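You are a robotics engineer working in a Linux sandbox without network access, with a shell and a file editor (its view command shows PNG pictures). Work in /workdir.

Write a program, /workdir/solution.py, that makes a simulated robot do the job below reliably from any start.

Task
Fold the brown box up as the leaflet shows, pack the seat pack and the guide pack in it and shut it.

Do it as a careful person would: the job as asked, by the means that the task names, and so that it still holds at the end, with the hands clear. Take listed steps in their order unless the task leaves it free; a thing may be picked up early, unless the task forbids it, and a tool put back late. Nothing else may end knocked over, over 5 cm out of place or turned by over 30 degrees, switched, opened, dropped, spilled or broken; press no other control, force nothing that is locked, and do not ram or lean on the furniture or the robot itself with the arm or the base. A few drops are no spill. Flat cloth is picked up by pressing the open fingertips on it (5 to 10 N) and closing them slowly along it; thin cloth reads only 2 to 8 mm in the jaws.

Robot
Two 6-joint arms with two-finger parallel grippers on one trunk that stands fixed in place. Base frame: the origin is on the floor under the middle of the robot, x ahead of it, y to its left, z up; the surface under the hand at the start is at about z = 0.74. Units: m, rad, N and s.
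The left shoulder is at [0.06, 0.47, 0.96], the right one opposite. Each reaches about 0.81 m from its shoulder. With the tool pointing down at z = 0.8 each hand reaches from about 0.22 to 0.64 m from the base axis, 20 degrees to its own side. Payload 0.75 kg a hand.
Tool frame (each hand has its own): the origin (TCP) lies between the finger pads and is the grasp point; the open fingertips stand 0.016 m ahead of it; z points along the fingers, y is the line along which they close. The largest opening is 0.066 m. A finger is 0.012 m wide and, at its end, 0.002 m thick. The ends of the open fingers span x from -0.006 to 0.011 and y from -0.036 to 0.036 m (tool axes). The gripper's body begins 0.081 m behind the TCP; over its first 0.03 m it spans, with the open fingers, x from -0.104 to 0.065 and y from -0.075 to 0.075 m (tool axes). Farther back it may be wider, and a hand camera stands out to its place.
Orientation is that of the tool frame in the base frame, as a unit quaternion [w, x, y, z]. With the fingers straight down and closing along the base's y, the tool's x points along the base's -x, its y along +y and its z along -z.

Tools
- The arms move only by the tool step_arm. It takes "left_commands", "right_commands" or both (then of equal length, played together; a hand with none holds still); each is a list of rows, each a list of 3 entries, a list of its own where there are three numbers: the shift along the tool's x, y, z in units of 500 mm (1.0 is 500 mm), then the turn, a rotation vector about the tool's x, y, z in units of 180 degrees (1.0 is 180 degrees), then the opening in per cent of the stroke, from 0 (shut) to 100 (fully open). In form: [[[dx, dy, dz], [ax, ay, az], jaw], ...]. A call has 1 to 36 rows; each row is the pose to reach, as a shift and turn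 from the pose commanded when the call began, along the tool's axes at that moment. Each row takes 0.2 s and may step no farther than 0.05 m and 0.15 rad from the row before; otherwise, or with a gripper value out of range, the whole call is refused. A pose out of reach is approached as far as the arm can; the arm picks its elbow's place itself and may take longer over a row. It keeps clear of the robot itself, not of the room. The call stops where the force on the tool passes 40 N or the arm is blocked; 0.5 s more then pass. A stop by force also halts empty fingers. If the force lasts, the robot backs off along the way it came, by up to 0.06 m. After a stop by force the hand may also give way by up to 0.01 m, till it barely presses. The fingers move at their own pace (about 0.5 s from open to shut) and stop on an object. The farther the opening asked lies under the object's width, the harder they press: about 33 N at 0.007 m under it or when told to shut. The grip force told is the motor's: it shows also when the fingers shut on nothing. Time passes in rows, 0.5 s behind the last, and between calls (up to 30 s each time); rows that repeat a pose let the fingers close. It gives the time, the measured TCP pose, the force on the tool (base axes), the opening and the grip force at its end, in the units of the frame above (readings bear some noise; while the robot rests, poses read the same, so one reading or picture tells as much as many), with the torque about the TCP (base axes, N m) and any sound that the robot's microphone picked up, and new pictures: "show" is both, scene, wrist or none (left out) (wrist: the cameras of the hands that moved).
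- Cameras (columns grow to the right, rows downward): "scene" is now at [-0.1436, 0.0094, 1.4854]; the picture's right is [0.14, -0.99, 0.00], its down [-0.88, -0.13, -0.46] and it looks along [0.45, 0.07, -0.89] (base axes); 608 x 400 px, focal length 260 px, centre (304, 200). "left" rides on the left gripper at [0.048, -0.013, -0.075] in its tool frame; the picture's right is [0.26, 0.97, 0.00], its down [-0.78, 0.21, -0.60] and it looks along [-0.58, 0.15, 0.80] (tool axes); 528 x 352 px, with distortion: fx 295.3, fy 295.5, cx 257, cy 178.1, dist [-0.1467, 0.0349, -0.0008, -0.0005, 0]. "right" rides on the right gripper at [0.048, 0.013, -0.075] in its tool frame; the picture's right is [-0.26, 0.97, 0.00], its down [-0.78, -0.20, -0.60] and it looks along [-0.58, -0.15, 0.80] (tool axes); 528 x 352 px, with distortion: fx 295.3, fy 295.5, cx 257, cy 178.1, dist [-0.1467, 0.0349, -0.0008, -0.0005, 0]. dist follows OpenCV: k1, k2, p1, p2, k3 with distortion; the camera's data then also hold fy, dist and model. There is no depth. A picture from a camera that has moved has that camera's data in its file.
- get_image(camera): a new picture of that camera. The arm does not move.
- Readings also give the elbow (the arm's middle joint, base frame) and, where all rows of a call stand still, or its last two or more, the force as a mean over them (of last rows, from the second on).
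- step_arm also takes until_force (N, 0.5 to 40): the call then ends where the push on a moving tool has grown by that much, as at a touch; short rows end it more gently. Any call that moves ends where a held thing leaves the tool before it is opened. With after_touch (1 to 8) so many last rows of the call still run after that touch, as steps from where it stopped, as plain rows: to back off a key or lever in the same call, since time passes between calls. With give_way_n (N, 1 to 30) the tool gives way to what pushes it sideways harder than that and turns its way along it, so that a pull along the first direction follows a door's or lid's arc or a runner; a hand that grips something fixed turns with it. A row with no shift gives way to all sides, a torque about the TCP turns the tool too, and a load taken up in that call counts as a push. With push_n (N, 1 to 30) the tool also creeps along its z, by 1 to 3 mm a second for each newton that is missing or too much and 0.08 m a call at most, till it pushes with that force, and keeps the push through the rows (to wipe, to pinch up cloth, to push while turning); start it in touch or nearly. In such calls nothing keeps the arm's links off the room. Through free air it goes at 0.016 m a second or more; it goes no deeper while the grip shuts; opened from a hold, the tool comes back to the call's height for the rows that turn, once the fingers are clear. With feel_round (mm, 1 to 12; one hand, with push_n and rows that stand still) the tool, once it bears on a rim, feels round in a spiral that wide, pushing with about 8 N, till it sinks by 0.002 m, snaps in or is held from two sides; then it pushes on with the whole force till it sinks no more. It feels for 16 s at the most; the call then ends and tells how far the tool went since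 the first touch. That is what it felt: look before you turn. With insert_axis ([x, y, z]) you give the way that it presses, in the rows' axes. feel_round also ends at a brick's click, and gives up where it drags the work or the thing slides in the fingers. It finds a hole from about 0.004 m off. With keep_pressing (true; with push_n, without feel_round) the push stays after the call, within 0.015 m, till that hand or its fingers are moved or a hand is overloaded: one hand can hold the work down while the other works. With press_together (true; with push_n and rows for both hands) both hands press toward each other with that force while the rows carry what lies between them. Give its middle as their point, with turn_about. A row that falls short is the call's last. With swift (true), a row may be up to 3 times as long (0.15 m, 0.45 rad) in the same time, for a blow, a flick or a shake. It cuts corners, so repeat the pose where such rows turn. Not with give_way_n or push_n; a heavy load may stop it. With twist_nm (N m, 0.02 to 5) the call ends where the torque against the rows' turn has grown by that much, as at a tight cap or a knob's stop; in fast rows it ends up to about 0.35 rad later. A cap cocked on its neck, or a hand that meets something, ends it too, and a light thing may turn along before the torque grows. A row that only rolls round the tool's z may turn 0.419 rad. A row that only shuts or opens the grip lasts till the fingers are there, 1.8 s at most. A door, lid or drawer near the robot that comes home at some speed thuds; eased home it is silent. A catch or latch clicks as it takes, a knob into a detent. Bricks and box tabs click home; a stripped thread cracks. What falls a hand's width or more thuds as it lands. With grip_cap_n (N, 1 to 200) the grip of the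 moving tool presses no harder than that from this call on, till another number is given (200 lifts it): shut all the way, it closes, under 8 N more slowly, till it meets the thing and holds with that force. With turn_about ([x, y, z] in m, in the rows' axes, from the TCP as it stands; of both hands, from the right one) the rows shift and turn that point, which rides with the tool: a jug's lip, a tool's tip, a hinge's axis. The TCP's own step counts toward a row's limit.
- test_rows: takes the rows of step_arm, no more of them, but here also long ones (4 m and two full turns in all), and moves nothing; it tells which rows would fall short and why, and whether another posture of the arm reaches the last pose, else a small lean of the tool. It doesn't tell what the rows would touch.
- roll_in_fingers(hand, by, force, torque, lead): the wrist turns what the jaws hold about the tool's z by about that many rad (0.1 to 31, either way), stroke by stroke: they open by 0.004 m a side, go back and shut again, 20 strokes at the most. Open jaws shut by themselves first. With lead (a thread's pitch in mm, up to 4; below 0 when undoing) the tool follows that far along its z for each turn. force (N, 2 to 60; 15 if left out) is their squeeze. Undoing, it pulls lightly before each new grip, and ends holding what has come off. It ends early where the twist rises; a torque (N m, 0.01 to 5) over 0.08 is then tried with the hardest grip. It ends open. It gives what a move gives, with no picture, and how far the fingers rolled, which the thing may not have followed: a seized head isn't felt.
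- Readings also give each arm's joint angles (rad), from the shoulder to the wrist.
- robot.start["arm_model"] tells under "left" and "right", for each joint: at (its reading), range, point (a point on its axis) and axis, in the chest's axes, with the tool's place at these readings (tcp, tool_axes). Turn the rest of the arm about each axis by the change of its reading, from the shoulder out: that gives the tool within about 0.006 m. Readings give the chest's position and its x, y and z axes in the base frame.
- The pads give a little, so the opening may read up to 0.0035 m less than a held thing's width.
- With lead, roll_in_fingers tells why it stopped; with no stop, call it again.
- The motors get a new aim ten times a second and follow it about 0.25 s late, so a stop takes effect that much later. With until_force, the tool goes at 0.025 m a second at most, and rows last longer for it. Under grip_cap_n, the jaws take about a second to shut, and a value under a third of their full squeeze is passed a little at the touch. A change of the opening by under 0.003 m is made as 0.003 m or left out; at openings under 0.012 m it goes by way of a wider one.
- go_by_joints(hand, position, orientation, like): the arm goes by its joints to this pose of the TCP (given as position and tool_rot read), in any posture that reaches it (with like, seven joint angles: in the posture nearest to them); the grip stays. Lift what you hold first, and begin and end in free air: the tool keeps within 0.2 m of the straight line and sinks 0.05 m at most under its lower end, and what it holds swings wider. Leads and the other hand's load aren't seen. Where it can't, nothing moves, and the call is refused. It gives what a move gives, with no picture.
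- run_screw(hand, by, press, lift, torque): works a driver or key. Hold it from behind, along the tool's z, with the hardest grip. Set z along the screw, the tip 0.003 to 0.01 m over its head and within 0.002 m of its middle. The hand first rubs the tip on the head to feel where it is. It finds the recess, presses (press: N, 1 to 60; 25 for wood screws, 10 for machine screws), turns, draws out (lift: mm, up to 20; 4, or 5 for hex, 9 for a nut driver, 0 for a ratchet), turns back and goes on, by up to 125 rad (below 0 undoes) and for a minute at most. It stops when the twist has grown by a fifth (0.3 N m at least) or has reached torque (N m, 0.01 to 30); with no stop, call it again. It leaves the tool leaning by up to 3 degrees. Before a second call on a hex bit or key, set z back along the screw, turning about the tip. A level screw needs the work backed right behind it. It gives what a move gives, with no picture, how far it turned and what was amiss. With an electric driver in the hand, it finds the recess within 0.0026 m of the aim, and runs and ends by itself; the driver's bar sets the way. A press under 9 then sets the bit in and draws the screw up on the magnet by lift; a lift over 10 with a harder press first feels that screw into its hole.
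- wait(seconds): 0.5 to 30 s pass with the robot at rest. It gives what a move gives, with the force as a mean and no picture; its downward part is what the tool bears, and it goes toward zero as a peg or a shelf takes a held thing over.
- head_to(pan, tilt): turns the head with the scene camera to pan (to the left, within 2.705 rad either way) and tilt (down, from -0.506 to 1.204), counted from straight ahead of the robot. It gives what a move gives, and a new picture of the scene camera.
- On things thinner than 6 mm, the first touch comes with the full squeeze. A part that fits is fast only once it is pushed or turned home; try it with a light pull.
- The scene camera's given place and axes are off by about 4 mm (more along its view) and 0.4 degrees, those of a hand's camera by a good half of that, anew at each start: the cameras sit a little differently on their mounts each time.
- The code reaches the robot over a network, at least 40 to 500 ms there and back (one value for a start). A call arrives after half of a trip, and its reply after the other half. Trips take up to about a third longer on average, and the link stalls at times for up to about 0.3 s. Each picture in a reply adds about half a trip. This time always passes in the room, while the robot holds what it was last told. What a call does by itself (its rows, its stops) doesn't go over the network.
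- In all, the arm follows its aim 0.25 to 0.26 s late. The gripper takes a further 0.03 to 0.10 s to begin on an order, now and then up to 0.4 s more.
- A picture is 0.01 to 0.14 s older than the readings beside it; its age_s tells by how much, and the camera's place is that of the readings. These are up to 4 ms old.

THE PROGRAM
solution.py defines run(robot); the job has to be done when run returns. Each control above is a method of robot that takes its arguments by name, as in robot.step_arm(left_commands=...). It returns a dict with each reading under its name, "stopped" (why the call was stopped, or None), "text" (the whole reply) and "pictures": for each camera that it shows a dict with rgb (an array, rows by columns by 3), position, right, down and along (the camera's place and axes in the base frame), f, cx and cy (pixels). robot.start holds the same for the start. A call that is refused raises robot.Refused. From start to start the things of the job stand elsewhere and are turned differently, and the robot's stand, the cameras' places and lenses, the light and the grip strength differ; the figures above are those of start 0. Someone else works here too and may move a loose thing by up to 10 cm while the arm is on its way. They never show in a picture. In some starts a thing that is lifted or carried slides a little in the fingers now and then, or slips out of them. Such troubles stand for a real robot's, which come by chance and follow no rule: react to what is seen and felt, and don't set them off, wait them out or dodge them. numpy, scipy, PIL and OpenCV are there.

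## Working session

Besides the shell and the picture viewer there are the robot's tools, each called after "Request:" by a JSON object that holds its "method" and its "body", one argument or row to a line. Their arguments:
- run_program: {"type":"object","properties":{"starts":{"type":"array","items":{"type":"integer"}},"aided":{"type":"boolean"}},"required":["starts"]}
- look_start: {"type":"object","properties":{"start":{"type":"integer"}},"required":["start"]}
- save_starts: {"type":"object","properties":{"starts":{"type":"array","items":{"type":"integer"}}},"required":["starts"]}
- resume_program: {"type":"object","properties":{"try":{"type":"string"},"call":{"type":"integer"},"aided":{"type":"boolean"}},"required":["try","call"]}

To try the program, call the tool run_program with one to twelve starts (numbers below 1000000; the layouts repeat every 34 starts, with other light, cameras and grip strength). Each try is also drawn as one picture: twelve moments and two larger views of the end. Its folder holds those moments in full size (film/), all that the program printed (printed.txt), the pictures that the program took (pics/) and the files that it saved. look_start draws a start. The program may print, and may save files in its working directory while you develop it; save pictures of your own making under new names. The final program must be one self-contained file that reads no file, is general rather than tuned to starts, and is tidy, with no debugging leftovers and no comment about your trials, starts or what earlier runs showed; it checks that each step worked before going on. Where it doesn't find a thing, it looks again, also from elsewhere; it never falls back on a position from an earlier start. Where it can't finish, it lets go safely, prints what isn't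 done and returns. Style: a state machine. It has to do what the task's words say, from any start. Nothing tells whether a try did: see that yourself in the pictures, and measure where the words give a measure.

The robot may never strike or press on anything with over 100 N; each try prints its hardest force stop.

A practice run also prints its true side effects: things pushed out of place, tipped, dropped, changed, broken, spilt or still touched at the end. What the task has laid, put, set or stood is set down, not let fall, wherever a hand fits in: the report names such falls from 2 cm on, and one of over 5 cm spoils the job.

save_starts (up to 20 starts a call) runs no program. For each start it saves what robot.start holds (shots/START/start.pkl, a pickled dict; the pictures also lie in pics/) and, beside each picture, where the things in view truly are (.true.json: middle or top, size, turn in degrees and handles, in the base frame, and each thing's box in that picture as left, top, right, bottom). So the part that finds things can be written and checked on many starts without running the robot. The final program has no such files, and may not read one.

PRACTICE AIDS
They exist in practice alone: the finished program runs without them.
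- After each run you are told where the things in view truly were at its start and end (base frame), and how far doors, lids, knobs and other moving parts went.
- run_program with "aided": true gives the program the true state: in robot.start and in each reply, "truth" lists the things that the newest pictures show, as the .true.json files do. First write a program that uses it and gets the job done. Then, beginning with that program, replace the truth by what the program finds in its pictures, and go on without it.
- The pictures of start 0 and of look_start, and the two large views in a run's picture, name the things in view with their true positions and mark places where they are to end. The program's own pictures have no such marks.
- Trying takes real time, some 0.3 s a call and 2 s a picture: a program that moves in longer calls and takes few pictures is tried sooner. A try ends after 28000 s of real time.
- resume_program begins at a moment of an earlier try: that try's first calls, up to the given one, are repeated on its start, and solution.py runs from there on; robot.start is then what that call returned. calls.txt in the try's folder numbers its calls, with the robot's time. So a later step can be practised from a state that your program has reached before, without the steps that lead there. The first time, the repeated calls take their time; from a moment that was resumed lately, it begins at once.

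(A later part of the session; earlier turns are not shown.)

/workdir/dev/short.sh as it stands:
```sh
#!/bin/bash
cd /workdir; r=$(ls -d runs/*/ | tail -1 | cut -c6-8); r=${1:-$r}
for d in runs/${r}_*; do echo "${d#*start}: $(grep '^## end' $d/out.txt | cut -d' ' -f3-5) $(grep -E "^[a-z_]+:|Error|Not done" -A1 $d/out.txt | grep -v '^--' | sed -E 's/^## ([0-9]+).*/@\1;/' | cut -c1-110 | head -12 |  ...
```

Request:
{"method": "run_program", "body": {
  "starts": [114,115,116,117,118,119,120,121,122,123,124,125],
  "aided": true
}}

```text
start 114: the program ran to its end; ended at 1214 s after 474 calls; force stops 2, the hardest at 40 N; side effects: none; picture: runs/079_start114/film.png
truly, at the start (base frame, m): brown box middle [0.529, -0.181, 0.741], turned 2.0 degrees; seat pack middle [0.43, 0.245, 0.752], turned 84.0 degrees; brown box inside top [0.529, -0.179, 0.743], turned 2.0 degrees; guide pack middle [0.548, 0.283, 0.75], turned 121.0 degrees; brown box left back ear middle [0.422, -0.093, 0.741], turned to 0.0 degrees (shut 90.0, open 0.0); brown box left lid wing middle [0.428, -0.001, 0.741], turned to 0.0 degrees (shut 90.0, open 0.0); brown box left side middle [0.426, -0.185, 0.741], turned to 0.0 degrees (shut 90.0, open 0.0); brown box lid flap middle [0.518, 0.084, 0.741], turned to 0.0 degrees (shut 90.0, open 0.0); brown box left front ear middle [0.43, -0.28, 0.741], turned to -0.0 degrees (shut 90.0, open 0.0); brown box lid middle [0.521, 0.0, 0.741], turned to 0.0 degrees (shut 90.0, open 0.0); brown box back wall middle [0.525, -0.088, 0.741], turned to -0.0 degrees (shut 90.0, open 0.0)
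truly, at the end (base frame, m): brown box inside top [0.37, 0.03, 0.743], turned 180.0 degrees; brown box wall top middle [0.37, 0.1, 0.785], turned to 90.3 degrees (shut 90.0, open 0.0); brown box back wall middle [0.37, -0.041, 0.763], turned to 89.1 degrees (shut 90.0, open 0.0); brown box front wall middle [0.37, 0.103, 0.763], turned to 89.3 degrees (shut 90.0, open 0.0); brown box inner wall middle [0.37, 0.096, 0.763], turned to 88.8 degrees (shut 90.0, open 0.0); brown box lid middle [0.37, 0.026, 0.781], turned to 93.6 degrees (shut 90.0, open 0.0); brown box right side middle [0.288, 0.031, 0.763], turned to 90.1 degrees (shut 90.0, open 0.0); brown box left side middle [0.451, 0.031, 0.763], turned to 89.5 degrees (shut 90.0, open 0.0)
truly, parts that move: brown box left back ear turns from 90 (shut) to 0 (open) degrees: 0 at the start, -9 to 147.1 on the way, 86.8 at the end; brown box left lid wing turns from 90 (shut) to 0 (open) degrees: 0 at the start, 0 to 144.5 on the way, 87.5 at the end; brown box left side turns from 90 (shut) to 0 (open) degrees: 0 at the start, 0 to 138.7 on the way, 89.5 at the end; brown box lid flap turns from 90 (shut) to 0 (open) degrees: 0 at the start, -14.9 to 133.6 on the way, 86.4 at the end; brown box left front ear turns from 90 (shut) to 0 (open) degrees: -0 at the start, -9.1 to 146.7 on the way, 89.5 at the end; brown box lid turns from 90 (shut) to 0 (open) degrees: 0 at the start, -1.9 to 94 on the way, 93.6 at the end; brown box back wall turns from 90 (shut) to 0 (open) degrees: -0 at the start, -1.1 to 90.6 on the way, 89.1 at the end; brown box inner wall turns from 90 (shut) to 0 (open) degrees: 0 at the start, 0 to 127.2 on the way, 88.8 at the end

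start 115: the program ran to its end; ended at 1038 s after 414 calls; force stops 2, the hardest at 40 N; side effects: none; picture: runs/079_start115/film.png
truly, at the start (base frame, m): brown box middle [0.391, -0.258, 0.741], turned -176.0 degrees; seat pack middle [0.336, 0.17, 0.752], turned -169.0 degrees; brown box inside top [0.392, -0.26, 0.743], turned -176.0 degrees; guide pack middle [0.488, 0.155, 0.75], turned 20.0 degrees; brown box back wall middle [0.399, -0.351, 0.741], turned to -0.0 degrees (shut 90.0, open 0.0); brown box right side middle [0.289, -0.266, 0.741], turned to 0.0 degrees (shut 90.0, open 0.0); brown box right back ear middle [0.296, -0.358, 0.741], turned to 0.0 degrees (shut 90.0, open 0.0); brown box front wall middle [0.384, -0.165, 0.741], turned to -0.0 degrees (shut 90.0, open 0.0); brown box left side middle [0.494, -0.25, 0.741], turned to 0.0 degrees (shut 90.0, open 0.0); brown box left back ear middle [0.501, -0.343, 0.741], turned to 0.0 degrees (shut 90.0, open 0.0); brown box lid middle [0.405, -0.439, 0.741], turned to 0.0 degrees (shut 90.0, open 0.0); brown box right front ear middle [0.282, -0.171, 0.741], turned to -0.0 degrees (shut 90.0, open 0.0); brown box right lid wing middle [0.313, -0.449, 0.741], turned to 0.0 degrees (shut 90.0, open 0.0); brown box wall top middle [0.383, -0.14, 0.741], turned to -0.0 degrees (shut 90.0, open 0.0); brown box inner wall middle [0.381, -0.116, 0.741], turned to 0.0 degrees (shut 90.0, open 0.0); brown box left front ear middle [0.487, -0.155, 0.741], turned to -0.0 degrees (shut 90.0, open 0.0)
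truly, at the end (base frame, m): brown box inside top [0.375, 0.03, 0.743], turned -179.0 degrees; brown box wall top middle [0.374, 0.1, 0.785], turned to 90.6 degrees (shut 90.0, open 0.0); brown box front wall middle [0.374, 0.103, 0.763], turned to 89.3 degrees (shut 90.0, open 0.0); brown box inner wall middle [0.374, 0.096, 0.763], turned to 88.4 degrees (shut 90.0, open 0.0); brown box back wall middle [0.376, -0.04, 0.763], turned to 90.5 degrees (shut 90.0, open 0.0); leaflet middle [0.675, -0.272, 0.873], turned -88.0 degrees; brown box lid middle [0.375, 0.027, 0.781], turned to 92.3 degrees (shut 90.0, open 0.0); brown box right side middle [0.293, 0.031, 0.763], turned to 89.4 degrees (shut 90.0, open 0.0); brown box left side middle [0.457, 0.032, 0.763], turned to 89.5 degrees (shut 90.0, open 0.0)
truly, parts that move: brown box back wall turns from 90 (shut) to 0 (open) degrees: -0 at the start, -0.9 to 90.6 on the way, 90.5 at the end; brown box right side turns from 90 (shut) to 0 (open) degrees: 0 at the start, 0 to 144.6 on the way, 89.4 at the end; brown box right back ear turns from 90 (shut) to 0 (open) degrees: 0 at the start, -10.1 to 146 on the way, 90.1 at the end; brown box front wall turns from 90 (shut) to 0 (open) degrees: -0 at the start, -2.8 to 90.7 on the way, 89.3 at the end; brown box left side turns from 90 (shut) to 0 (open) degrees: 0 at the start, 0 to 142.8 on the way, 89.5 at the end; brown box left back ear turns from 90 (shut) to 0 (open) degrees: 0 at the start, -19.4 to 146.7 on the way, 87 at the end; brown box lid turns from 90 (shut) to 0 (open) degrees: 0 at the start, -2.1 to 92.6 on the way, 92.3 at the end; brown box right front ear turns from 90 (shut) to 0 (open) degrees: -0 at the start, -24.3 to 146.2 on the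 way, 89.5 at the end

start 116: the program ran to its end; ended at 150 s after 128 calls; force stops 0; side effects: none; picture: runs/079_start116/film.png
truly, at the start (base frame, m): brown box middle [0.477, -0.164, 0.741], turned 174.0 degrees; seat pack middle [0.439, 0.145, 0.752], turned 33.0 degrees; brown box inside top [0.476, -0.165, 0.743], turned 174.0 degrees; guide pack middle [0.571, 0.128, 0.75], turned -121.0 degrees; brown box right back ear middle [0.365, -0.245, 0.741], turned to 0.0 degrees (shut 90.0, open 0.0); brown box right side middle [0.374, -0.153, 0.741], turned to 0.0 degrees (shut 90.0, open 0.0); brown box back wall middle [0.467, -0.256, 0.741], turned to -0.0 degrees (shut 90.0, open 0.0); brown box right lid wing middle [0.365, -0.337, 0.741], turned to 0.0 degrees (shut 90.0, open 0.0); brown box right front ear middle [0.384, -0.058, 0.741], turned to -0.0 degrees (shut 90.0, open 0.0); brown box lid middle [0.458, -0.344, 0.741], turned to 0.0 degrees (shut 90.0, open 0.0); brown box front wall middle [0.486, -0.071, 0.741], turned to -0.0 degrees (shut 90.0, open 0.0); brown box wall top middle [0.489, -0.046, 0.741], turned to -0.0 degrees (shut 90.0, open 0.0); brown box left back ear middle [0.569, -0.266, 0.741], turned to 0.0 degrees (shut 90.0, open 0.0); brown box left side middle [0.579, -0.174, 0.741], turned to 0.0 degrees (shut 90.0, open 0.0); brown box inner wall middle [0.492, -0.022, 0.741], turned to 0.0 degrees (shut 90.0, open 0.0); brown box lid flap middle [0.449, -0.427, 0.741], turned to 0.0 degrees (shut 90.0, open 0.0)
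truly, at the end (base frame, m): brown box middle [0.477, -0.164, 0.741], turned 174.0 degrees; seat pack middle [0.444, 0.251, 0.752], turned 89.0 degrees; brown box inside top [0.476, -0.165, 0.743], turned 174.0 degrees; guide pack middle [0.485, 0.113, 0.75], turned -129.0 degrees; brown box right lid wing middle [0.365, -0.337, 0.741], turned to 0.0 degrees (shut 90.0, open 0.0); brown box right front ear middle [0.384, -0.058, 0.741], turned to -0.0 degrees (shut 90.0, open 0.0); brown box lid flap middle [0.449, -0.427, 0.741], turned to 0.0 degrees (shut 90.0, open 0.0); brown box inner wall middle [0.492, -0.022, 0.741], turned to 0.0 degrees (shut 90.0, open 0.0); brown box lid middle [0.458, -0.344, 0.741], turned to 0.0 degrees (shut 90.0, open 0.0); brown box wall top middle [0.489, -0.046, 0.741], turned to -0.0 degrees (shut 90.0, open 0.0); brown box right back ear middle [0.365, -0.245, 0.741], turned to 0.0 degrees (shut 90.0, open 0.0); brown box front wall middle [0.486, -0.071, 0.741], turned to -0.0 degrees (shut 90.0, open 0.0); brown box back wall middle [0.467, -0.256, 0.741], turned to -0.0 degrees (shut 90.0, open 0.0); brown box left lid wing middle [0.55, -0.356, 0.741], turned to 0.0 degrees (shut 90.0, open 0.0); brown box right side middle [0.374, -0.153, 0.741], turned to 0.0 degrees (shut 90.0, open 0.0); brown box left front ear middle [0.589, -0.079, 0.741], turned to -0.0 degrees (shut 90.0, open 0.0)
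truly, parts that move: brown box right back ear turns from 90 (shut) to 0 (open) degrees: 0 at the start, 0 to 0 on the way, 0 at the end; brown box right side turns from 90 (shut) to 0 (open) degrees: 0 at the start, 0 to 0 on the way, 0 at the end; brown box back wall turns from 90 (shut) to 0 (open) degrees: -0 at the start, -0 to -0 on the way, -0 at the end; brown box right lid wing turns from 90 (shut) to 0 (open) degrees: 0 at the start, 0 to 0 on the way, 0 at the end; brown box right front ear turns from 90 (shut) to 0 (open) degrees: -0 at the start, -0 to -0 on the way, -0 at the end; brown box lid turns from 90 (shut) to 0 (open) degrees: 0 at the start, 0 to 0 on the way, 0 at the end; brown box front wall turns from 90 (shut) to 0 (open) degrees: -0 at the start, -0 to -0 on the way, -0 at the end; brown box wall top turns from 90 (shut) to 0 (open) degrees: -0 at the start, -0 to -0 on the way, -0 at the end

start 117: the program ran to its end; ended at 1034 s after 392 calls; force stops 1, the hardest at 40 N; side effects: none; picture: runs/079_start117/film.png
truly, at the start (base frame, m): brown box middle [0.431, -0.014, 0.741], turned 155.0 degrees; seat pack middle [0.397, 0.213, 0.752], turned 49.0 degrees; brown box inside top [0.43, -0.015, 0.743], turned 155.0 degrees; guide pack middle [0.492, 0.207, 0.75], turned -36.0 degrees; brown box right back ear middle [0.298, -0.053, 0.741], turned to 0.0 degrees (shut 90.0, open 0.0); brown box right front ear middle [0.378, 0.117, 0.741], turned to -0.0 degrees (shut 90.0, open 0.0); brown box right lid wing middle [0.268, -0.14, 0.741], turned to 0.0 degrees (shut 90.0, open 0.0); brown box inner wall middle [0.491, 0.115, 0.741], turned to 0.0 degrees (shut 90.0, open 0.0); brown box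 back wall middle [0.391, -0.098, 0.741], turned to -0.0 degrees (shut 90.0, open 0.0); brown box right side middle [0.337, 0.03, 0.741], turned to 0.0 degrees (shut 90.0, open 0.0); brown box lid middle [0.353, -0.178, 0.741], turned to 0.0 degrees (shut 90.0, open 0.0); brown box wall top middle [0.481, 0.093, 0.741], turned to -0.0 degrees (shut 90.0, open 0.0); brown box front wall middle [0.47, 0.071, 0.741], turned to -0.0 degrees (shut 90.0, open 0.0); brown box lid flap middle [0.318, -0.253, 0.741], turned to 0.0 degrees (shut 90.0, open 0.0); brown box left lid wing middle [0.436, -0.22, 0.741], turned to 0.0 degrees (shut 90.0, open 0.0); brown box left back ear middle [0.484, -0.141, 0.741], turned to 0.0 degrees (shut 90.0, open 0.0)
truly, at the end (base frame, m): brown box inside top [0.377, 0.025, 0.743], turned 180.0 degrees; brown box wall top middle [0.377, 0.095, 0.785], turned to 90.1 degrees (shut 90.0, open 0.0); brown box front wall middle [0.377, 0.098, 0.763], turned to 89.3 degrees (shut 90.0, open 0.0); brown box back wall middle [0.377, -0.045, 0.763], turned to 90.5 degrees (shut 90.0, open 0.0); brown box inner wall middle [0.377, 0.091, 0.763], turned to 89.0 degrees (shut 90.0, open 0.0); brown box lid middle [0.377, 0.022, 0.781], turned to 92.3 degrees (shut 90.0, open 0.0); brown box right side middle [0.295, 0.026, 0.763], turned to 89.4 degrees (shut 90.0, open 0.0); brown box right lid wing middle [0.299, 0.024, 0.765], turned to 87.5 degrees (shut 90.0, open 0.0); brown box left side middle [0.458, 0.026, 0.763], turned to 89.4 degrees (shut 90.0, open 0.0)
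truly, parts that move: brown box right back ear turns from 90 (shut) to 0 (open) degrees: 0 at the start, -6.2 to 146.5 on the way, 90 at the end; brown box right front ear turns from 90 (shut) to 0 (open) degrees: -0 at the start, -18.8 to 146.2 on the way, 89.5 at the end; brown box right lid wing turns from 90 (shut) to 0 (open) degrees: 0 at the start, -0.1 to 144.3 on the way, 87.5 at the end; brown box inner wall turns from 90 (shut) to 0 (open) degrees: 0 at the start, 0 to 123.9 on the way, 89 at the end; brown box back wall turns from 90 (shut) to 0 (open) degrees: -0 at the start, -0.9 to 90.6 on the way, 90.5 at the end; brown box right side turns from 90 (shut) to 0 (open) degrees: 0 at the start, 0 to 142.6 on the way, 89.4 at the end; brown box lid turns from 90 (shut) to 0 (open) degrees: 0 at the start, -1.5 to 92.3 on the way, 92.3 at the end; brown box wall top turns from 90 (shut) to 0 (open) degrees: -0 at the start, -0.1 to 94.4 on the way, 90.1 at the end

start 118: the program ran to its end; ended at 983 s after 395 calls; force stops 4, the hardest at 40 N; side effects: none; picture: runs/079_start118/film.png
truly, at the start (base frame, m): brown box middle [0.436, -0.062, 0.741], turned 178.0 degrees; seat pack middle [0.32, 0.204, 0.752], turned -100.0 degrees; brown box inside top [0.435, -0.064, 0.743], turned 178.0 degrees; guide pack middle [0.468, 0.232, 0.75], turned -49.0 degrees; brown box right back ear middle [0.33, -0.151, 0.741], turned to 0.0 degrees (shut 90.0, open 0.0); brown box inner wall middle [0.44, 0.08, 0.741], turned to 0.0 degrees (shut 90.0, open 0.0); brown box right side middle [0.332, -0.059, 0.741], turned to 0.0 degrees (shut 90.0, open 0.0); brown box wall top middle [0.439, 0.056, 0.741], turned to -0.0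 degrees (shut 90.0, open 0.0); brown box back wall middle [0.432, -0.155, 0.741], turned to -0.0 degrees (shut 90.0, open 0.0); brown box right front ear middle [0.336, 0.036, 0.741], turned to -0.0 degrees (shut 90.0, open 0.0); brown box right lid wing middle [0.336, -0.243, 0.741], turned to 0.0 degrees (shut 90.0, open 0.0); brown box front wall middle [0.439, 0.031, 0.741], turned to -0.0 degrees (shut 90.0, open 0.0); brown box lid middle [0.43, -0.243, 0.741], turned to 0.0 degrees (shut 90.0, open 0.0); brown box left front ear middle [0.542, 0.03, 0.741], turned to -0.0 degrees (shut 90.0, open 0.0); brown box left back ear middle [0.535, -0.158, 0.741], turned to 0.0 degrees (shut 90.0, open 0.0); brown box left side middle [0.539, -0.066, 0.741], turned to 0.0 degrees (shut 90.0, open 0.0)
truly, at the end (base frame, m): brown box inside top [0.374, 0.024, 0.743], turned -179.0 degrees; brown box wall top middle [0.373, 0.094, 0.784], turned to 90.8 degrees (shut 90.0, open 0.0); brown box front wall middle [0.373, 0.097, 0.763], turned to 89.3 degrees (shut 90.0, open 0.0); brown box back wall middle [0.375, -0.046, 0.763], turned to 90.4 degrees (shut 90.0, open 0.0); brown box inner wall middle [0.373, 0.09, 0.763], turned to 88.2 degrees (shut 90.0, open 0.0); brown box lid middle [0.374, 0.021, 0.781], turned to 92.4 degrees (shut 90.0, open 0.0); brown box right side middle [0.292, 0.025, 0.763], turned to 89.4 degrees (shut 90.0, open 0.0); brown box left side middle [0.455, 0.027, 0.763], turned to 89.5 degrees (shut 90.0, open 0.0); leaflet middle [0.733, -0.116, 0.873], turned -108.0 degrees
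truly, parts that move: brown box right back ear turns from 90 (shut) to 0 (open) degrees: 0 at the start, -1.3 to 146.7 on the way, 89.8 at the end; brown box inner wall turns from 90 (shut) to 0 (open) degrees: 0 at the start, 0 to 122.7 on the way, 88.2 at the end; brown box right side turns from 90 (shut) to 0 (open) degrees: 0 at the start, 0 to 140.3 on the way, 89.4 at the end; brown box wall top turns from 90 (shut) to 0 (open) degrees: -0 at the start, -0.1 to 95 on the way, 90.8 at the end; brown box back wall turns from 90 (shut) to 0 (open) degrees: -0 at the start, -0.9 to 90.6 on the way, 90.4 at the end; brown box right front ear turns from 90 (shut) to 0 (open) degrees: -0 at the start, -12.4 to 145.7 on the way, 89.5 at the end; brown box right lid wing turns from 90 (shut) to 0 (open) degrees: 0 at the start, -0.1 to 143.4 on the way, 87.5 at the end; brown box front wall turns from 90 (shut) to 0 (open) degrees: -0 at the start, -1.9 to 90.6 on the way, 89.3 at the end

start 119: the program ran to its end; ended at 1103 s after 389 calls; force stops 3, the hardest at 40 N; side effects: none; picture: runs/079_start119/film.png
truly, at the start (base frame, m): brown box middle [0.388, 0.015, 0.741], turned 175.0 degrees; seat pack middle [0.349, 0.347, 0.752], turned 72.0 degrees; brown box inside top [0.388, 0.013, 0.743], turned 175.0 degrees; guide pack middle [0.453, 0.274, 0.75], turned -45.0 degrees; brown box back wall middle [0.38, -0.078, 0.741], turned to -0.0 degrees (shut 90.0, open 0.0); brown box right side middle [0.285, 0.024, 0.741], turned to 0.0 degrees (shut 90.0, open 0.0); brown box right back ear middle [0.277, -0.068, 0.741], turned to 0.0 degrees (shut 90.0, open 0.0); brown box front wall middle [0.396, 0.108, 0.741], turned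 to -0.0 degrees (shut 90.0, open 0.0); brown box lid middle [0.372, -0.166, 0.741], turned to 0.0 degrees (shut 90.0, open 0.0); brown box left side middle [0.491, 0.006, 0.741], turned to 0.0 degrees (shut 90.0, open 0.0); brown box left back ear middle [0.482, -0.086, 0.741], turned to 0.0 degrees (shut 90.0, open 0.0); brown box right lid wing middle [0.279, -0.16, 0.741], turned to 0.0 degrees (shut 90.0, open 0.0); brown box right front ear middle [0.293, 0.119, 0.741], turned to -0.0 degrees (shut 90.0, open 0.0); brown box wall top middle [0.398, 0.133, 0.741], turned to -0.0 degrees (shut 90.0, open 0.0); brown box inner wall middle [0.4, 0.157, 0.741], turned to 0.0 degrees (shut 90.0, open 0.0); brown box left lid wing middle [0.465, -0.176, 0.741], turned to 0.0 degrees (shut 90.0, open 0.0)
truly, at the end (base frame, m): brown box inside top [0.374, 0.022, 0.743], turned 179.0 degrees; brown box wall top middle [0.375, 0.092, 0.785], turned to 89.8 degrees (shut 90.0, open 0.0); brown box front wall middle [0.375, 0.095, 0.763], turned to 89.3 degrees (shut 90.0, open 0.0); brown box back wall middle [0.373, -0.049, 0.763], turned to 89.1 degrees (shut 90.0, open 0.0); brown box inner wall middle [0.375, 0.088, 0.763], turned to 89.3 degrees (shut 90.0, open 0.0); brown box lid middle [0.374, 0.018, 0.782], turned to 93.4 degrees (shut 90.0, open 0.0); brown box right side middle [0.292, 0.024, 0.763], turned to 89.6 degrees (shut 90.0, open 0.0); brown box right lid wing middle [0.296, 0.021, 0.765], turned to 87.5 degrees (shut 90.0, open 0.0); brown box left side middle [0.455, 0.022, 0.763], turned to 89.5 degrees (shut 90.0, open 0.0); leaflet middle [0.701, -0.083, 0.873], turned -109.0 degrees
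truly, parts that move: brown box back wall turns from 90 (shut) to 0 (open) degrees: -0 at the start, -0.8 to 90.6 on the way, 89.1 at the end; brown box right side turns from 90 (shut) to 0 (open) degrees: 0 at the start, 0 to 141.5 on the way, 89.6 at the end; brown box right back ear turns from 90 (shut) to 0 (open) degrees: 0 at the start, -15 to 146.7 on the way, 89.5 at the end; brown box front wall turns from 90 (shut) to 0 (open) degrees: -0 at the start, -3.8 to 91.1 on the way, 89.3 at the end; brown box lid turns from 90 (shut) to 0 (open) degrees: 0 at the start, -1.9 to 93.4 on the way, 93.4 at the end; brown box left side turns from 90 (shut) to 0 (open) degrees: 0 at the start, 0 to 142.3 on the way, 89.5 at the end; brown box left back ear turns from 90 (shut) to 0 (open) degrees: 0 at the start, -17.9 to 146.4 on the way, 89.5 at the end; brown box right lid wing turns from 90 (shut) to 0 (open) degrees: 0 at the start, -0.4 to 144.8 on the way, 87.5 at the end

start 120: the program ran to its end; ended at 1058 s after 406 calls; force stops 1, the hardest at 40 N; side effects: none; picture: runs/079_start120/film.png
truly, at the start (base frame, m): brown box middle [0.376, 0.014, 0.741], turned -146.0 degrees; seat pack middle [0.34, 0.221, 0.752], turned 35.0 degrees; brown box inside top [0.377, 0.013, 0.743], turned -146.0 degrees; guide pack middle [0.459, 0.2, 0.75], turned -12.0 degrees; brown box right side middle [0.29, -0.044, 0.741], turned to 0.0 degrees (shut 90.0, open 0.0); brown box right back ear middle [0.343, -0.12, 0.741], turned to 0.0 degrees (shut 90.0, open 0.0); brown box back wall middle [0.428, -0.063, 0.741], turned to -0.0 degrees (shut 90.0, open 0.0); brown box right lid wing middle [0.402, -0.19, 0.741], turned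 to 0.0 degrees (shut 90.0, open 0.0); brown box right front ear middle [0.237, 0.035, 0.741], turned to -0.0 degrees (shut 90.0, open 0.0); brown box lid middle [0.478, -0.136, 0.741], turned to 0.0 degrees (shut 90.0, open 0.0); brown box front wall middle [0.323, 0.091, 0.741], turned to -0.0 degrees (shut 90.0, open 0.0); brown box left back ear middle [0.513, -0.005, 0.741], turned to 0.0 degrees (shut 90.0, open 0.0); brown box left side middle [0.461, 0.072, 0.741], turned to 0.0 degrees (shut 90.0, open 0.0); brown box wall top middle [0.309, 0.112, 0.741], turned to -0.0 degrees (shut 90.0, open 0.0); brown box left front ear middle [0.407, 0.151, 0.741], turned to -0.0 degrees (shut 90.0, open 0.0); brown box inner wall middle [0.295, 0.132, 0.741], turned to 0.0 degrees (shut 90.0, open 0.0)
truly, at the end (base frame, m): brown box inside top [0.377, 0.026, 0.743], turned -180.0 degrees; brown box wall top middle [0.376, 0.097, 0.784], turned to 91.1 degrees (shut 90.0, open 0.0); brown box front wall middle [0.376, 0.1, 0.763], turned to 89.3 degrees (shut 90.0, open 0.0); brown box back wall middle [0.377, -0.044, 0.763], turned to 88.9 degrees (shut 90.0, open 0.0); brown box inner wall middle [0.376, 0.093, 0.763], turned to 88.0 degrees (shut 90.0, open 0.0); brown box lid middle [0.377, 0.022, 0.781], turned to 94.0 degrees (shut 90.0, open 0.0); brown box right side middle [0.295, 0.028, 0.763], turned to 89.6 degrees (shut 90.0, open 0.0); brown box left side middle [0.458, 0.028, 0.763], turned to 89.6 degrees (shut 90.0, open 0.0); leaflet middle [0.688, -0.081, 0.873], turned -80.0 degrees
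truly, parts that move: brown box right side turns from 90 (shut) to 0 (open) degrees: 0 at the start, 0 to 142.6 on the way, 89.6 at the end; brown box right back ear turns from 90 (shut) to 0 (open) degrees: 0 at the start, -18.9 to 146.3 on the way, 89.5 at the end; brown box back wall turns from 90 (shut) to 0 (open) degrees: -0 at the start, -0.9 to 90.6 on the way, 88.9 at the end; brown box right lid wing turns from 90 (shut) to 0 (open) degrees: 0 at the start, 0 to 143.7 on the way, 87.5 at the end; brown box right front ear turns from 90 (shut) to 0 (open) degrees: -0 at the start, -18.9 to 146 on the way, 89.5 at the end; brown box lid turns from 90 (shut) to 0 (open) degrees: 0 at the start, -2.4 to 94.9 on the way, 94 at the end; brown box front wall turns from 90 (shut) to 0 (open) degrees: -0 at the start, -2.4 to 90.6 on the way, 89.3 at the end; brown box left back ear turns from 90 (shut) to 0 (open) degrees: 0 at the start, -23.4 to 146.3 on the way, 87 at the end

start 121: the program ran to its end; ended at 1105 s after 405 calls; force stops 0; side effects: none; picture: runs/079_start121/film.png
truly, at the start (base frame, m): brown box middle [0.368, -0.125, 0.741], turned 151.0 degrees; seat pack middle [0.347, 0.139, 0.752], turned -75.0 degrees; brown box inside top [0.367, -0.126, 0.743], turned 151.0 degrees; guide pack middle [0.461, 0.12, 0.75], turned 37.0 degrees; brown box right front ear middle [0.324, 0.009, 0.741], turned to -0.0 degrees (shut 90.0, open 0.0); brown box right side middle [0.278, -0.075, 0.741], turned to 0.0 degrees (shut 90.0, open 0.0); brown box back wall middle [0.322, -0.206, 0.741], turned to -0.0 degrees (shut 90.0, open 0.0); brown box right back ear middle [0.233, -0.156, 0.741], turned to 0.0 degrees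 (shut 90.0, open 0.0); brown box inner wall middle [0.437, 0.0, 0.741], turned to 0.0 degrees (shut 90.0, open 0.0); brown box front wall middle [0.413, -0.044, 0.741], turned to -0.0 degrees (shut 90.0, open 0.0); brown box wall top middle [0.425, -0.022, 0.741], turned to -0.0 degrees (shut 90.0, open 0.0); brown box left side middle [0.458, -0.175, 0.741], turned to 0.0 degrees (shut 90.0, open 0.0); brown box left back ear middle [0.412, -0.256, 0.741], turned to 0.0 degrees (shut 90.0, open 0.0); brown box lid middle [0.279, -0.283, 0.741], turned to 0.0 degrees (shut 90.0, open 0.0); brown box right lid wing middle [0.197, -0.24, 0.741], turned to 0.0 degrees (shut 90.0, open 0.0); brown box left front ear middle [0.504, -0.092, 0.741], turned to -0.0 degrees (shut 90.0, open 0.0)
truly, at the end (base frame, m): brown box inside top [0.364, 0.025, 0.743], turned -179.0 degrees; brown box wall top middle [0.363, 0.095, 0.784], turned to 91.0 degrees (shut 90.0, open 0.0); brown box front wall middle [0.363, 0.098, 0.763], turned to 89.3 degrees (shut 90.0, open 0.0); brown box back wall middle [0.365, -0.045, 0.763], turned to 89.9 degrees (shut 90.0, open 0.0); brown box inner wall middle [0.363, 0.091, 0.763], turned to 88.1 degrees (shut 90.0, open 0.0); brown box lid middle [0.364, 0.021, 0.781], turned to 92.9 degrees (shut 90.0, open 0.0); brown box right side middle [0.283, 0.025, 0.763], turned to 89.5 degrees (shut 90.0, open 0.0); brown box left side middle [0.446, 0.028, 0.763], turned to 89.5 degrees (shut 90.0, open 0.0); leaflet middle [0.713, -0.161, 0.873], turned -80.0 degrees
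truly, parts that move: brown box right front ear turns from 90 (shut) to 0 (open) degrees: -0 at the start, -20.4 to 146.3 on the way, 89.5 at the end; brown box right side turns from 90 (shut) to 0 (open) degrees: 0 at the start, 0 to 143.2 on the way, 89.5 at the end; brown box back wall turns from 90 (shut) to 0 (open) degrees: -0 at the start, -1.3 to 90.6 on the way, 89.9 at the end; brown box right back ear turns from 90 (shut) to 0 (open) degrees: 0 at the start, -20.3 to 145.9 on the way, 89.5 at the end; brown box inner wall turns from 90 (shut) to 0 (open) degrees: 0 at the start, 0 to 122.1 on the way, 88.1 at the end; brown box front wall turns from 90 (shut) to 0 (open) degrees: -0 at the start, -3.4 to 90.7 on the way, 89.3 at the end; brown box wall top turns from 90 (shut) to 0 (open) degrees: -0 at the start, -0 to 95.1 on the way, 91 at the end; brown box left side turns from 90 (shut) to 0 (open) degrees: 0 at the start, 0 to 143.5 on the way, 89.5 at the end

start 122: the program ran to its end; ended at 1150 s after 464 calls; force stops 2, the hardest at 40 N; side effects: none; picture: runs/079_start122/film.png
truly, at the start (base frame, m): brown box middle [0.342, -0.165, 0.741], turned 15.0 degrees; seat pack middle [0.316, 0.238, 0.752], turned -174.0 degrees; brown box inside top [0.342, -0.163, 0.743], turned 15.0 degrees; guide pack middle [0.436, 0.153, 0.75], turned -103.0 degrees; brown box lid flap middle [0.273, 0.09, 0.741], turned to 0.0 degrees (shut 90.0, open 0.0); brown box right lid wing middle [0.384, 0.037, 0.741], turned to 0.0 degrees (shut 90.0, open 0.0); brown box lid middle [0.295, 0.01, 0.741], turned to 0.0 degrees (shut 90.0, open 0.0); brown box left back ear middle [0.219, -0.103, 0.741], turned to 0.0 degrees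 (shut 90.0, open 0.0); brown box left side middle [0.243, -0.192, 0.741], turned to 0.0 degrees (shut 90.0, open 0.0); brown box back wall middle [0.318, -0.075, 0.741], turned to -0.0 degrees (shut 90.0, open 0.0); brown box left lid wing middle [0.204, -0.012, 0.741], turned to 0.0 degrees (shut 90.0, open 0.0); brown box right back ear middle [0.417, -0.048, 0.741], turned to 0.0 degrees (shut 90.0, open 0.0); brown box left front ear middle [0.268, -0.284, 0.741], turned to -0.0 degrees (shut 90.0, open 0.0); brown box front wall middle [0.367, -0.255, 0.741], turned to -0.0 degrees (shut 90.0, open 0.0); brown box right side middle [0.442, -0.138, 0.741], turned to 0.0 degrees (shut 90.0, open 0.0); brown box wall top middle [0.374, -0.279, 0.741], turned to -0.0 degrees (shut 90.0, open 0.0)
truly, at the end (base frame, m): brown box inside top [0.374, 0.03, 0.743], turned -179.0 degrees; brown box wall top middle [0.373, 0.1, 0.785], turned to 90.5 degrees (shut 90.0, open 0.0); brown box front wall middle [0.373, 0.103, 0.763], turned to 89.3 degrees (shut 90.0, open 0.0); brown box back wall middle [0.376, -0.04, 0.763], turned to 90.5 degrees (shut 90.0, open 0.0); brown box inner wall middle [0.373, 0.096, 0.763], turned to 88.5 degrees (shut 90.0, open 0.0); brown box lid middle [0.375, 0.027, 0.781], turned to 92.4 degrees (shut 90.0, open 0.0); brown box right lid wing middle [0.297, 0.027, 0.765], turned to 87.5 degrees (shut 90.0, open 0.0); brown box right side middle [0.293, 0.029, 0.763], turned to 89.4 degrees (shut 90.0, open 0.0); brown box left side middle [0.456, 0.033, 0.763], turned to 89.4 degrees (shut 90.0, open 0.0); leaflet middle [0.656, -0.081, 0.873], turned -82.0 degrees
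truly, parts that move: brown box lid flap turns from 90 (shut) to 0 (open) degrees: 0 at the start, -16 to 133.6 on the way, 87.9 at the end; brown box right lid wing turns from 90 (shut) to 0 (open) degrees: 0 at the start, -0.2 to 144.3 on the way, 87.5 at the end; brown box lid turns from 90 (shut) to 0 (open) degrees: 0 at the start, -2.6 to 92.4 on the way, 92.4 at the end; brown box left back ear turns from 90 (shut) to 0 (open) degrees: 0 at the start, -20.3 to 146.9 on the way, 89.9 at the end; brown box left side turns from 90 (shut) to 0 (open) degrees: 0 at the start, 0 to 143.2 on the way, 89.4 at the end; brown box back wall turns from 90 (shut) to 0 (open) degrees: -0 at the start, -0.9 to 90.6 on the way, 90.5 at the end; brown box left lid wing turns from 90 (shut) to 0 (open) degrees: 0 at the start, 0 to 145 on the way, 87.5 at the end; brown box right back ear turns from 90 (shut) to 0 (open) degrees: 0 at the start, -9.5 to 146.4 on the way, 90.1 at the end

start 123: the program ran to its end; ended at 1281 s after 509 calls; force stops 1, the hardest at 40 N; side effects: none; picture: runs/079_start123/film.png
truly, at the start (base frame, m): brown box middle [0.505, -0.169, 0.741], turned 167.0 degrees; seat pack middle [0.408, 0.103, 0.752], turned -166.0 degrees; brown box inside top [0.505, -0.171, 0.743], turned 167.0 degrees; guide pack middle [0.55, 0.056, 0.75], turned 79.0 degrees; brown box right back ear middle [0.385, -0.237, 0.741], turned to 0.0 degrees (shut 90.0, open 0.0); brown box right side middle [0.405, -0.146, 0.741], turned to 0.0 degrees (shut 90.0, open 0.0); brown box right lid wing middle [0.374, -0.328, 0.741], turned to 0.0 degrees (shut 90.0, open 0.0); brown box right front ear middle [0.426, -0.053, 0.741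], turned to -0.0 degrees (shut 90.0, open 0.0); brown box back wall middle [0.485, -0.26, 0.741], turned to -0.0 degrees (shut 90.0, open 0.0); brown box lid middle [0.466, -0.346, 0.741], turned to 0.0 degrees (shut 90.0, open 0.0); brown box inner wall middle [0.537, -0.03, 0.741], turned to 0.0 degrees (shut 90.0, open 0.0); brown box wall top middle [0.531, -0.054, 0.741], turned to -0.0 degrees (shut 90.0, open 0.0); brown box front wall middle [0.526, -0.078, 0.741], turned to -0.0 degrees (shut 90.0, open 0.0); brown box lid flap middle [0.448, -0.427, 0.741], turned to 0.0 degrees (shut 90.0, open 0.0); brown box left back ear middle [0.586, -0.282, 0.741], turned to 0.0 degrees (shut 90.0, open 0.0); brown box left lid wing middle [0.556, -0.369, 0.741], turned to 0.0 degrees (shut 90.0, open 0.0)
truly, at the end (base frame, m): brown box inside top [0.379, 0.024, 0.743], turned -179.0 degrees; brown box wall top middle [0.378, 0.094, 0.784], turned to 91.5 degrees (shut 90.0, open 0.0); brown box front wall middle [0.378, 0.097, 0.763], turned to 89.3 degrees (shut 90.0, open 0.0); brown box back wall middle [0.38, -0.047, 0.763], turned to 88.7 degrees (shut 90.0, open 0.0); brown box inner wall middle [0.378, 0.09, 0.763], turned to 87.6 degrees (shut 90.0, open 0.0); brown box lid middle [0.379, 0.02, 0.781], turned to 93.9 degrees (shut 90.0, open 0.0); brown box right lid wing middle [0.301, 0.02, 0.765], turned to 87.5 degrees (shut 90.0, open 0.0); brown box right side middle [0.297, 0.024, 0.763], turned to 89.5 degrees (shut 90.0, open 0.0); brown box left side middle [0.461, 0.027, 0.763], turned to 89.5 degrees (shut 90.0, open 0.0)
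truly, parts that move: brown box right back ear turns from 90 (shut) to 0 (open) degrees: 0 at the start, -0.2 to 146.7 on the way, 89.4 at the end; brown box right side turns from 90 (shut) to 0 (open) degrees: 0 at the start, 0 to 141.4 on the way, 89.5 at the end; brown box right lid wing turns from 90 (shut) to 0 (open) degrees: 0 at the start, -0.4 to 143.9 on the way, 87.5 at the end; brown box right front ear turns from 90 (shut) to 0 (open) degrees: -0 at the start, -14.8 to 146 on the way, 89.5 at the end; brown box back wall turns from 90 (shut) to 0 (open) degrees: -0 at the start, -1.3 to 90.6 on the way, 88.7 at the end; brown box lid turns from 90 (shut) to 0 (open) degrees: 0 at the start, -1.5 to 94.2 on the way, 93.9 at the end; brown box inner wall turns from 90 (shut) to 0 (open) degrees: 0 at the start, 0 to 123.3 on the way, 87.6 at the end; brown box wall top turns from 90 (shut) to 0 (open) degrees: -0 at the start, -0.1 to 95 on the way, 91.5 at the end

start 124: the program ran to its end; ended at 1198 s after 417 calls; force stops 2, the hardest at 40 N; side effects: none; picture: runs/079_start124/film.png
truly, at the start (base frame, m): brown box middle [0.398, -0.152, 0.741], turned -149.0 degrees; seat pack middle [0.318, 0.095, 0.752], turned -159.0 degrees; brown box inside top [0.399, -0.153, 0.743], turned -149.0 degrees; guide pack middle [0.475, 0.126, 0.75], turned -144.0 degrees; brown box right side middle [0.31, -0.205, 0.741], turned to 0.0 degrees (shut 90.0, open 0.0); brown box back wall middle [0.446, -0.232, 0.741], turned to -0.0 degrees (shut 90.0, open 0.0); brown box right back ear middle [0.357, -0.284, 0.741], turned to 0.0 degrees (shut 90.0, open 0.0); brown box front wall middle [0.351, -0.072, 0.741], turned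 to -0.0 degrees (shut 90.0, open 0.0); brown box left side middle [0.487, -0.099, 0.741], turned to 0.0 degrees (shut 90.0, open 0.0); brown box right front ear middle [0.261, -0.122, 0.741], turned to -0.0 degrees (shut 90.0, open 0.0); brown box wall top middle [0.338, -0.05, 0.741], turned to -0.0 degrees (shut 90.0, open 0.0); brown box left back ear middle [0.534, -0.179, 0.741], turned to 0.0 degrees (shut 90.0, open 0.0); brown box inner wall middle [0.325, -0.029, 0.741], turned to 0.0 degrees (shut 90.0, open 0.0); brown box lid middle [0.491, -0.308, 0.741], turned to 0.0 degrees (shut 90.0, open 0.0); brown box left front ear middle [0.438, -0.017, 0.741], turned to -0.0 degrees (shut 90.0, open 0.0); brown box right lid wing middle [0.412, -0.358, 0.741], turned to 0.0 degrees (shut 90.0, open 0.0)
truly, at the end (base frame, m): brown box inside top [0.378, 0.033, 0.743], turned -179.0 degrees; brown box wall top middle [0.377, 0.103, 0.784], turned to 91.1 degrees (shut 90.0, open 0.0); brown box front wall middle [0.377, 0.106, 0.763], turned to 89.3 degrees (shut 90.0, open 0.0); brown box back wall middle [0.379, -0.037, 0.763], turned to 90.3 degrees (shut 90.0, open 0.0); brown box inner wall middle [0.378, 0.099, 0.763], turned to 87.9 degrees (shut 90.0, open 0.0); brown box lid middle [0.378, 0.03, 0.781], turned to 92.5 degrees (shut 90.0, open 0.0); brown box right lid wing middle [0.301, 0.03, 0.765], turned to 87.5 degrees (shut 90.0, open 0.0); brown box right side middle [0.297, 0.033, 0.763], turned to 89.5 degrees (shut 90.0, open 0.0); brown box left side middle [0.46, 0.035, 0.763], turned to 89.5 degrees (shut 90.0, open 0.0); leaflet middle [0.726, -0.249, 0.873], turned -90.0 degrees
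truly, parts that move: brown box right side turns from 90 (shut) to 0 (open) degrees: 0 at the start, 0 to 142.4 on the way, 89.5 at the end; brown box back wall turns from 90 (shut) to 0 (open) degrees: -0 at the start, -1.2 to 90.6 on the way, 90.3 at the end; brown box right back ear turns from 90 (shut) to 0 (open) degrees: 0 at the start, -6.5 to 146.4 on the way, 89.7 at the end; brown box front wall turns from 90 (shut) to 0 (open) degrees: -0 at the start, -3.7 to 90.7 on the way, 89.3 at the end; brown box left side turns from 90 (shut) to 0 (open) degrees: 0 at the start, 0 to 143.7 on the way, 89.5 at the end; brown box right front ear turns from 90 (shut) to 0 (open) degrees: -0 at the start, -18.1 to 146 on the way, 89.5 at the end; brown box wall top turns from 90 (shut) to 0 (open) degrees: -0 at the start, -0.1 to 95.1 on the way, 91.1 at the end; brown box left back ear turns from 90 (shut) to 0 (open) degrees: 0 at the start, -21.7 to 146.3 on the way, 86.9 at the end

start 125: the program ran to its end; ended at 1011 s after 389 calls; force stops 1, the hardest at 40 N; side effects: none; picture: runs/079_start125/film.png
truly, at the start (base frame, m): brown box middle [0.433, -0.032, 0.741], turned 166.0 degrees; seat pack middle [0.31, 0.201, 0.752], turned -48.0 degrees; brown box inside top [0.433, -0.033, 0.743], turned 166.0 degrees; guide pack middle [0.469, 0.253, 0.75], turned -165.0 degrees; brown box right back ear middle [0.31, -0.096, 0.741], turned to 0.0 degrees (shut 90.0, open 0.0); brown box right side middle [0.333, -0.006, 0.741], turned to 0.0 degrees (shut 90.0, open 0.0); brown box right lid wing middle [0.297, -0.187, 0.741], turned to 0.0 degrees (shut 90.0, open 0.0); brown box inner wall middle [0.468, 0.107, 0.741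], turned to 0.0 degrees (shut 90.0, open 0.0); brown box back wall middle [0.41, -0.122, 0.741], turned to -0.0 degrees (shut 90.0, open 0.0); brown box wall top middle [0.462, 0.083, 0.741], turned to -0.0 degrees (shut 90.0, open 0.0); brown box lid middle [0.388, -0.207, 0.741], turned to 0.0 degrees (shut 90.0, open 0.0); brown box right front ear middle [0.357, 0.086, 0.741], turned to -0.0 degrees (shut 90.0, open 0.0); brown box front wall middle [0.456, 0.059, 0.741], turned to -0.0 degrees (shut 90.0, open 0.0); brown box lid flap middle [0.368, -0.288, 0.741], turned to 0.0 degrees (shut 90.0, open 0.0); brown box left front ear middle [0.556, 0.036, 0.741], turned to -0.0 degrees (shut 90.0, open 0.0); brown box left back ear middle [0.51, -0.147, 0.741], turned to 0.0 degrees (shut 90.0, open 0.0)
truly, at the end (base frame, m): brown box inside top [0.371, 0.023, 0.743], turned 180.0 degrees; brown box wall top middle [0.372, 0.093, 0.785], turned to 90.2 degrees (shut 90.0, open 0.0); brown box back wall middle [0.371, -0.047, 0.763], turned to 90.5 degrees (shut 90.0, open 0.0); brown box front wall middle [0.372, 0.096, 0.763], turned to 89.3 degrees (shut 90.0, open 0.0); brown box inner wall middle [0.372, 0.089, 0.763], turned to 88.8 degrees (shut 90.0, open 0.0); brown box lid middle [0.371, 0.02, 0.781], turned to 92.3 degrees (shut 90.0, open 0.0); brown box right lid wing middle [0.294, 0.022, 0.765], turned to 87.5 degrees (shut 90.0, open 0.0); brown box right side middle [0.29, 0.025, 0.763], turned to 89.6 degrees (shut 90.0, open 0.0); brown box left side middle [0.453, 0.024, 0.763], turned to 89.5 degrees (shut 90.0, open 0.0); leaflet middle [0.705, -0.159, 0.873], turned -107.0 degrees
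truly, parts that move: brown box right back ear turns from 90 (shut) to 0 (open) degrees: 0 at the start, -25.5 to 146.4 on the way, 89.9 at the end; brown box right side turns from 90 (shut) to 0 (open) degrees: 0 at the start, 0 to 145.1 on the way, 89.6 at the end; brown box right lid wing turns from 90 (shut) to 0 (open) degrees: 0 at the start, 0 to 144.9 on the way, 87.5 at the end; brown box inner wall turns from 90 (shut) to 0 (open) degrees: 0 at the start, 0 to 121.5 on the way, 88.8 at the end; brown box back wall turns from 90 (shut) to 0 (open) degrees: -0 at the start, -0.8 to 90.6 on the way, 90.5 at the end; brown box wall top turns from 90 (shut) to 0 (open) degrees: -0 at the start, -0.1 to 94 on the way, 90.2 at the end; brown box lid turns from 90 (shut) to 0 (open) degrees: 0 at the start, -2.9 to 92.3 on the way, 92.3 at the end; brown box right front ear turns from 90 (shut) to 0 (open) degrees: -0 at the start, -25.5 to 146.1 on the way, 89.5 at the end
```

```bash
cd /workdir; dev/short.sh 079; sed -n '34,200p' runs/079_start116/out.txt | cut -c1-200 | head -90
```

```text
114: 474 t 1214 roll_front: the fingers do not get down the front wall @297; 
115: 414 t 1037 
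116: 128 t 148 clear_table: the guide pack is not where it was @65; clear_table: the seat pack is not where it was @80; clear_table: the seat pack is not where it was @92; clear_table: the seat pack is not where it was @104; clear_table: the seat pack is not where it was @116; clear_table: the seat pack is not where it was Not done: raising the sides, folding the ears in, latching the front wall, raising the back wall, folding the  
117: 392 t 1033 
118: 395 t 982 
119: 389 t 1102 
120: 406 t 1057 
121: 405 t 1103 
122: 464 t 1150 
123: 509 t 1279 crease_front: the front wall lies flat @234; crease_front: the front wall lies flat @252; crease_front: the front wall lies flat @283; crease_front: the front wall lies flat @301; 
124: 417 t 1196 
125: 389 t 1010 
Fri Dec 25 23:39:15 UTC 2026
## 49 clear_table t 60 real 110  
 v 50 clear_table seat  s ok 1.00 moved[1 -0 0] err[3.8 3.6 -0.0] p0 r0 tilt 0 z 752/752 |  
 v 51 clear_table guide s ok 1.00 moved[1 1 0] err[3.0 2.9 0.0] p-0 r-0 tilt 0 z 750/750 |  
  m 52 grip.approach l[-68.5 301.2 63.6] e[1 -0 -1] F[1 -1 -2] w58.1  
 v 54 grip.approach seat  sl ok 0.96 moved[-0 -0 0] err[3.5 3.2 0.0] p0 r0 tilt 0 z 752/752 |  
  m 55 carry.grip l[-72.8 301.9 1.7] e[-3 1 -3] F[0 -1 -5] w41.6  
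  m 56 carry.hover l[-74.0 403.1 34.9] e[-1 -0 -0] F[3 -1 -3] w41.6  
 v 58 set_aside.carry brown sl ok 1.00 moved[-0 0 0] err[4.8 5.0 0.3]  |  
  m 59 carry.set_down l[-74.5 404.6 1.5] e[-2 1 -4] F[1 -0 -9] w41.6  
  m 60 carry.set_down l[-72.1 403.2 78.8] e[-0 -0 -1] F[-2 1 10] w48.6  
 v 62 clear_table.set_aside seat  sl ok 0.97 moved[-3 3 -0] err[3.5 1.6 0.6] p0 r-0 tilt 0 z 752/752 |  
  m 63 grip.approach l[54.8 301.3 62.5] e[0 0 -2] F[3 -2 -8] w61.6  
 v 65 grip.approach guide sl FAIL 0.00 moved[0 0 0] err[89.0 17.9 8.0] p-0 r-0 tilt 0 z 750/750 |  
clear_table: the guide pack is not where it was
## 65 recover t 83 real 150  
  m 66 let_go.release l[46.0 303.9 115.5] e[-2 -1 1] F[1 -1 4] w61.6  
  m 67 let_go.lift l[44.3 303.1 175.9] e[-2 -1 -2] F[-5 3 11] w61.6  
  m 68 survey.watch l[-172.8 305.1 195.4] e[-0 1 -3] F[-4 3 10] w65.6  
  m 69 survey.watch r[-111.8 -305.2 198.7] e[0 -1 1] F[2 -0 -9] w65.9  
 v 72 recover.survey brown slr ok 0.98 moved[-2 -2 -0] err[3.1 2.6 0.1]  |  
## 72 look t 96 real 166  
  m 75 find.watch l[-173.3 304.5 197.4] e[-1 1 -1] F[-2 1 5] w65.6  
 v 77 find.seek seat  sl ok 0.95 moved[3 -3 -0] err[2.6 1.9 0.6] p0 r0 tilt 0 z 751/752 |  
 v 79 find.seek guide sl ok 1.00 moved[-1 3 -9] err[1.8 2.2 0.5] p-0 r-0 tilt 0 z 751/750 |  
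## 79 clear_table t 103 real 178  
 v 80 clear_table seat  s FAIL 0.00 moved[0 0 0] err[2.6 1.9 0.6] p0 r0 tilt 0 z 751/752 |  
clear_table: the seat pack is not where it was
## 80 recover t 103 real 180  
  m 81 survey.watch r[-109.0 -301.6 198.6] e[0 0 1] F[2 0 -11] w65.9  
 v 84 recover.survey brown slr ok 0.98 moved[-1 0 0] err[2.2 3.0 0.1]  |  
## 84 look t 108 real 187  
  m 87 find.watch l[-172.7 302.3 200.5] e[-1 -2 3] F[0 -0 -2] w65.6  
 v 89 find.seek seat  sl ok 0.97 moved[2 -4 -1] err[2.5 1.5 0.4] p0 r0 tilt 0 z 752/752 |  
 v 91 find.seek guide sl ok 1.00 moved[-2 -1 -9] err[0.9 1.9 0.3] p0 r-0 tilt 0 z 751/750 |  
## 91 clear_table t 114 real 198  
 v 92 clear_table seat  s FAIL 0.00 moved[0 0 0] err[2.5 1.5 0.4] p0 r0 tilt 0 z 752/752 |  
clear_table: the seat pack is not where it was
## 92 recover t 114 real 200  
  m 93 survey.watch r[-108.6 -302.4 199.2] e[-0 -0 1] F[3 0 -11] w65.9  
 v 96 recover.survey brown slr ok 0.98 moved[-0 0 -0] err[2.1 3.0 0.0]  |  
## 96 look t 119 real 207  
  m 99 find.watch l[-168.9 304.9 197.7] e[3 1 -0] F[-2 0 2] w65.6  
 v 101 find.seek seat  sl ok 0.97 moved[2 -4 -0] err[2.2 1.0 0.7] p0 r0 tilt 0 z 751/752 |  
 v 103 find.seek guide sl ok 1.00 moved[-2 -1 -9] err[0.6 1.8 0.3] p-0 r-0 tilt 0 z 751/750 |  
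## 103 clear_table t 126 real 219  
 v 104 clear_table seat  s FAIL 0.00 moved[0 0 0] err[2.2 1.0 0.7] p0 r0 tilt 0 z 751/752 |  
clear_table: the seat pack is not where it was
## 104 recover t 126 real 220  
  m 105 survey.watch r[-110.4 -303.7 196.9] e[-3 -1 -1] F[2 1 -5] w65.9  
 v 108 recover.survey brown slr ok 0.97 moved[0 -0 -0] err[2.2 2.8 0.0]  |  
## 108 look t 130 real 226  
  m 111 find.watch l[-170.3 304.7 198.9] e[1 1 1] F[-1 0 2] w65.6  
 v 113 find.seek seat  sl ok 0.97 moved[2 -0 -0] err[2.3 0.8 0.7] p0 r0 tilt 0 z 751/752 |  
 v 115 find.seek guide sl ok 1.00 moved[-2 -1 -9] err[0.9 1.7 0.4] p-0 r-0 tilt 0 z 751/750 |  
## 115 clear_table t 137 real 237  
 v 116 clear_table seat  s FAIL 0.00 moved[0 0 0] err[2.3 0.8 0.7] p0 r0 tilt 0 z 751/752 |  
clear_table: the seat pack is not where it was
## 116 recover t 137 real 239  
  m 117 survey.watch r[-107.9 -302.2 198.1] e[-0 -0 0] F[1 -0 -8] w65.9  
 v 120 recover.survey brown slr ok 0.98 moved[-0 -0 -0] err[1.9 2.7 -0.0]  |  
## 120 look t 142 real 245  
  m 123 find.watch l[-172.3 303.7 199.4] e[-1 0 1] F[-0 -0 1] w65.6  
 v 125 find.seek seat  sl ok 0.97 moved[2 -4 -0] err[2.1 1.3 0.7] p0 r0 tilt 0 z 751/752 |  
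 v 127 find.seek guide sl ok 1.00 moved[-2 -1 -9] err[1.0 1.7 0.4] p-0 r-0 tilt 0 z 751/750 |  
## 127 clear_table t 148 real 257  
 v 128 clear_table seat  s FAIL 0.00 moved[0 0 0] err[2.1 1.3 0.7] p0 r0 tilt 0 z 751/752 |  
clear_table: the seat pack is not where it was
Not done: raising the sides, folding the ears in, latching the front wall, raising the back wall, folding the lid's wings and flap, packing the packs, shutting the lid.
## end 128 t 148 real 258   [0.8 -0.1 -0.1 -2.5 -0.7 -0.1] [-0.6 -0.6 0.6 3.1 -1.4 -4.5]
```

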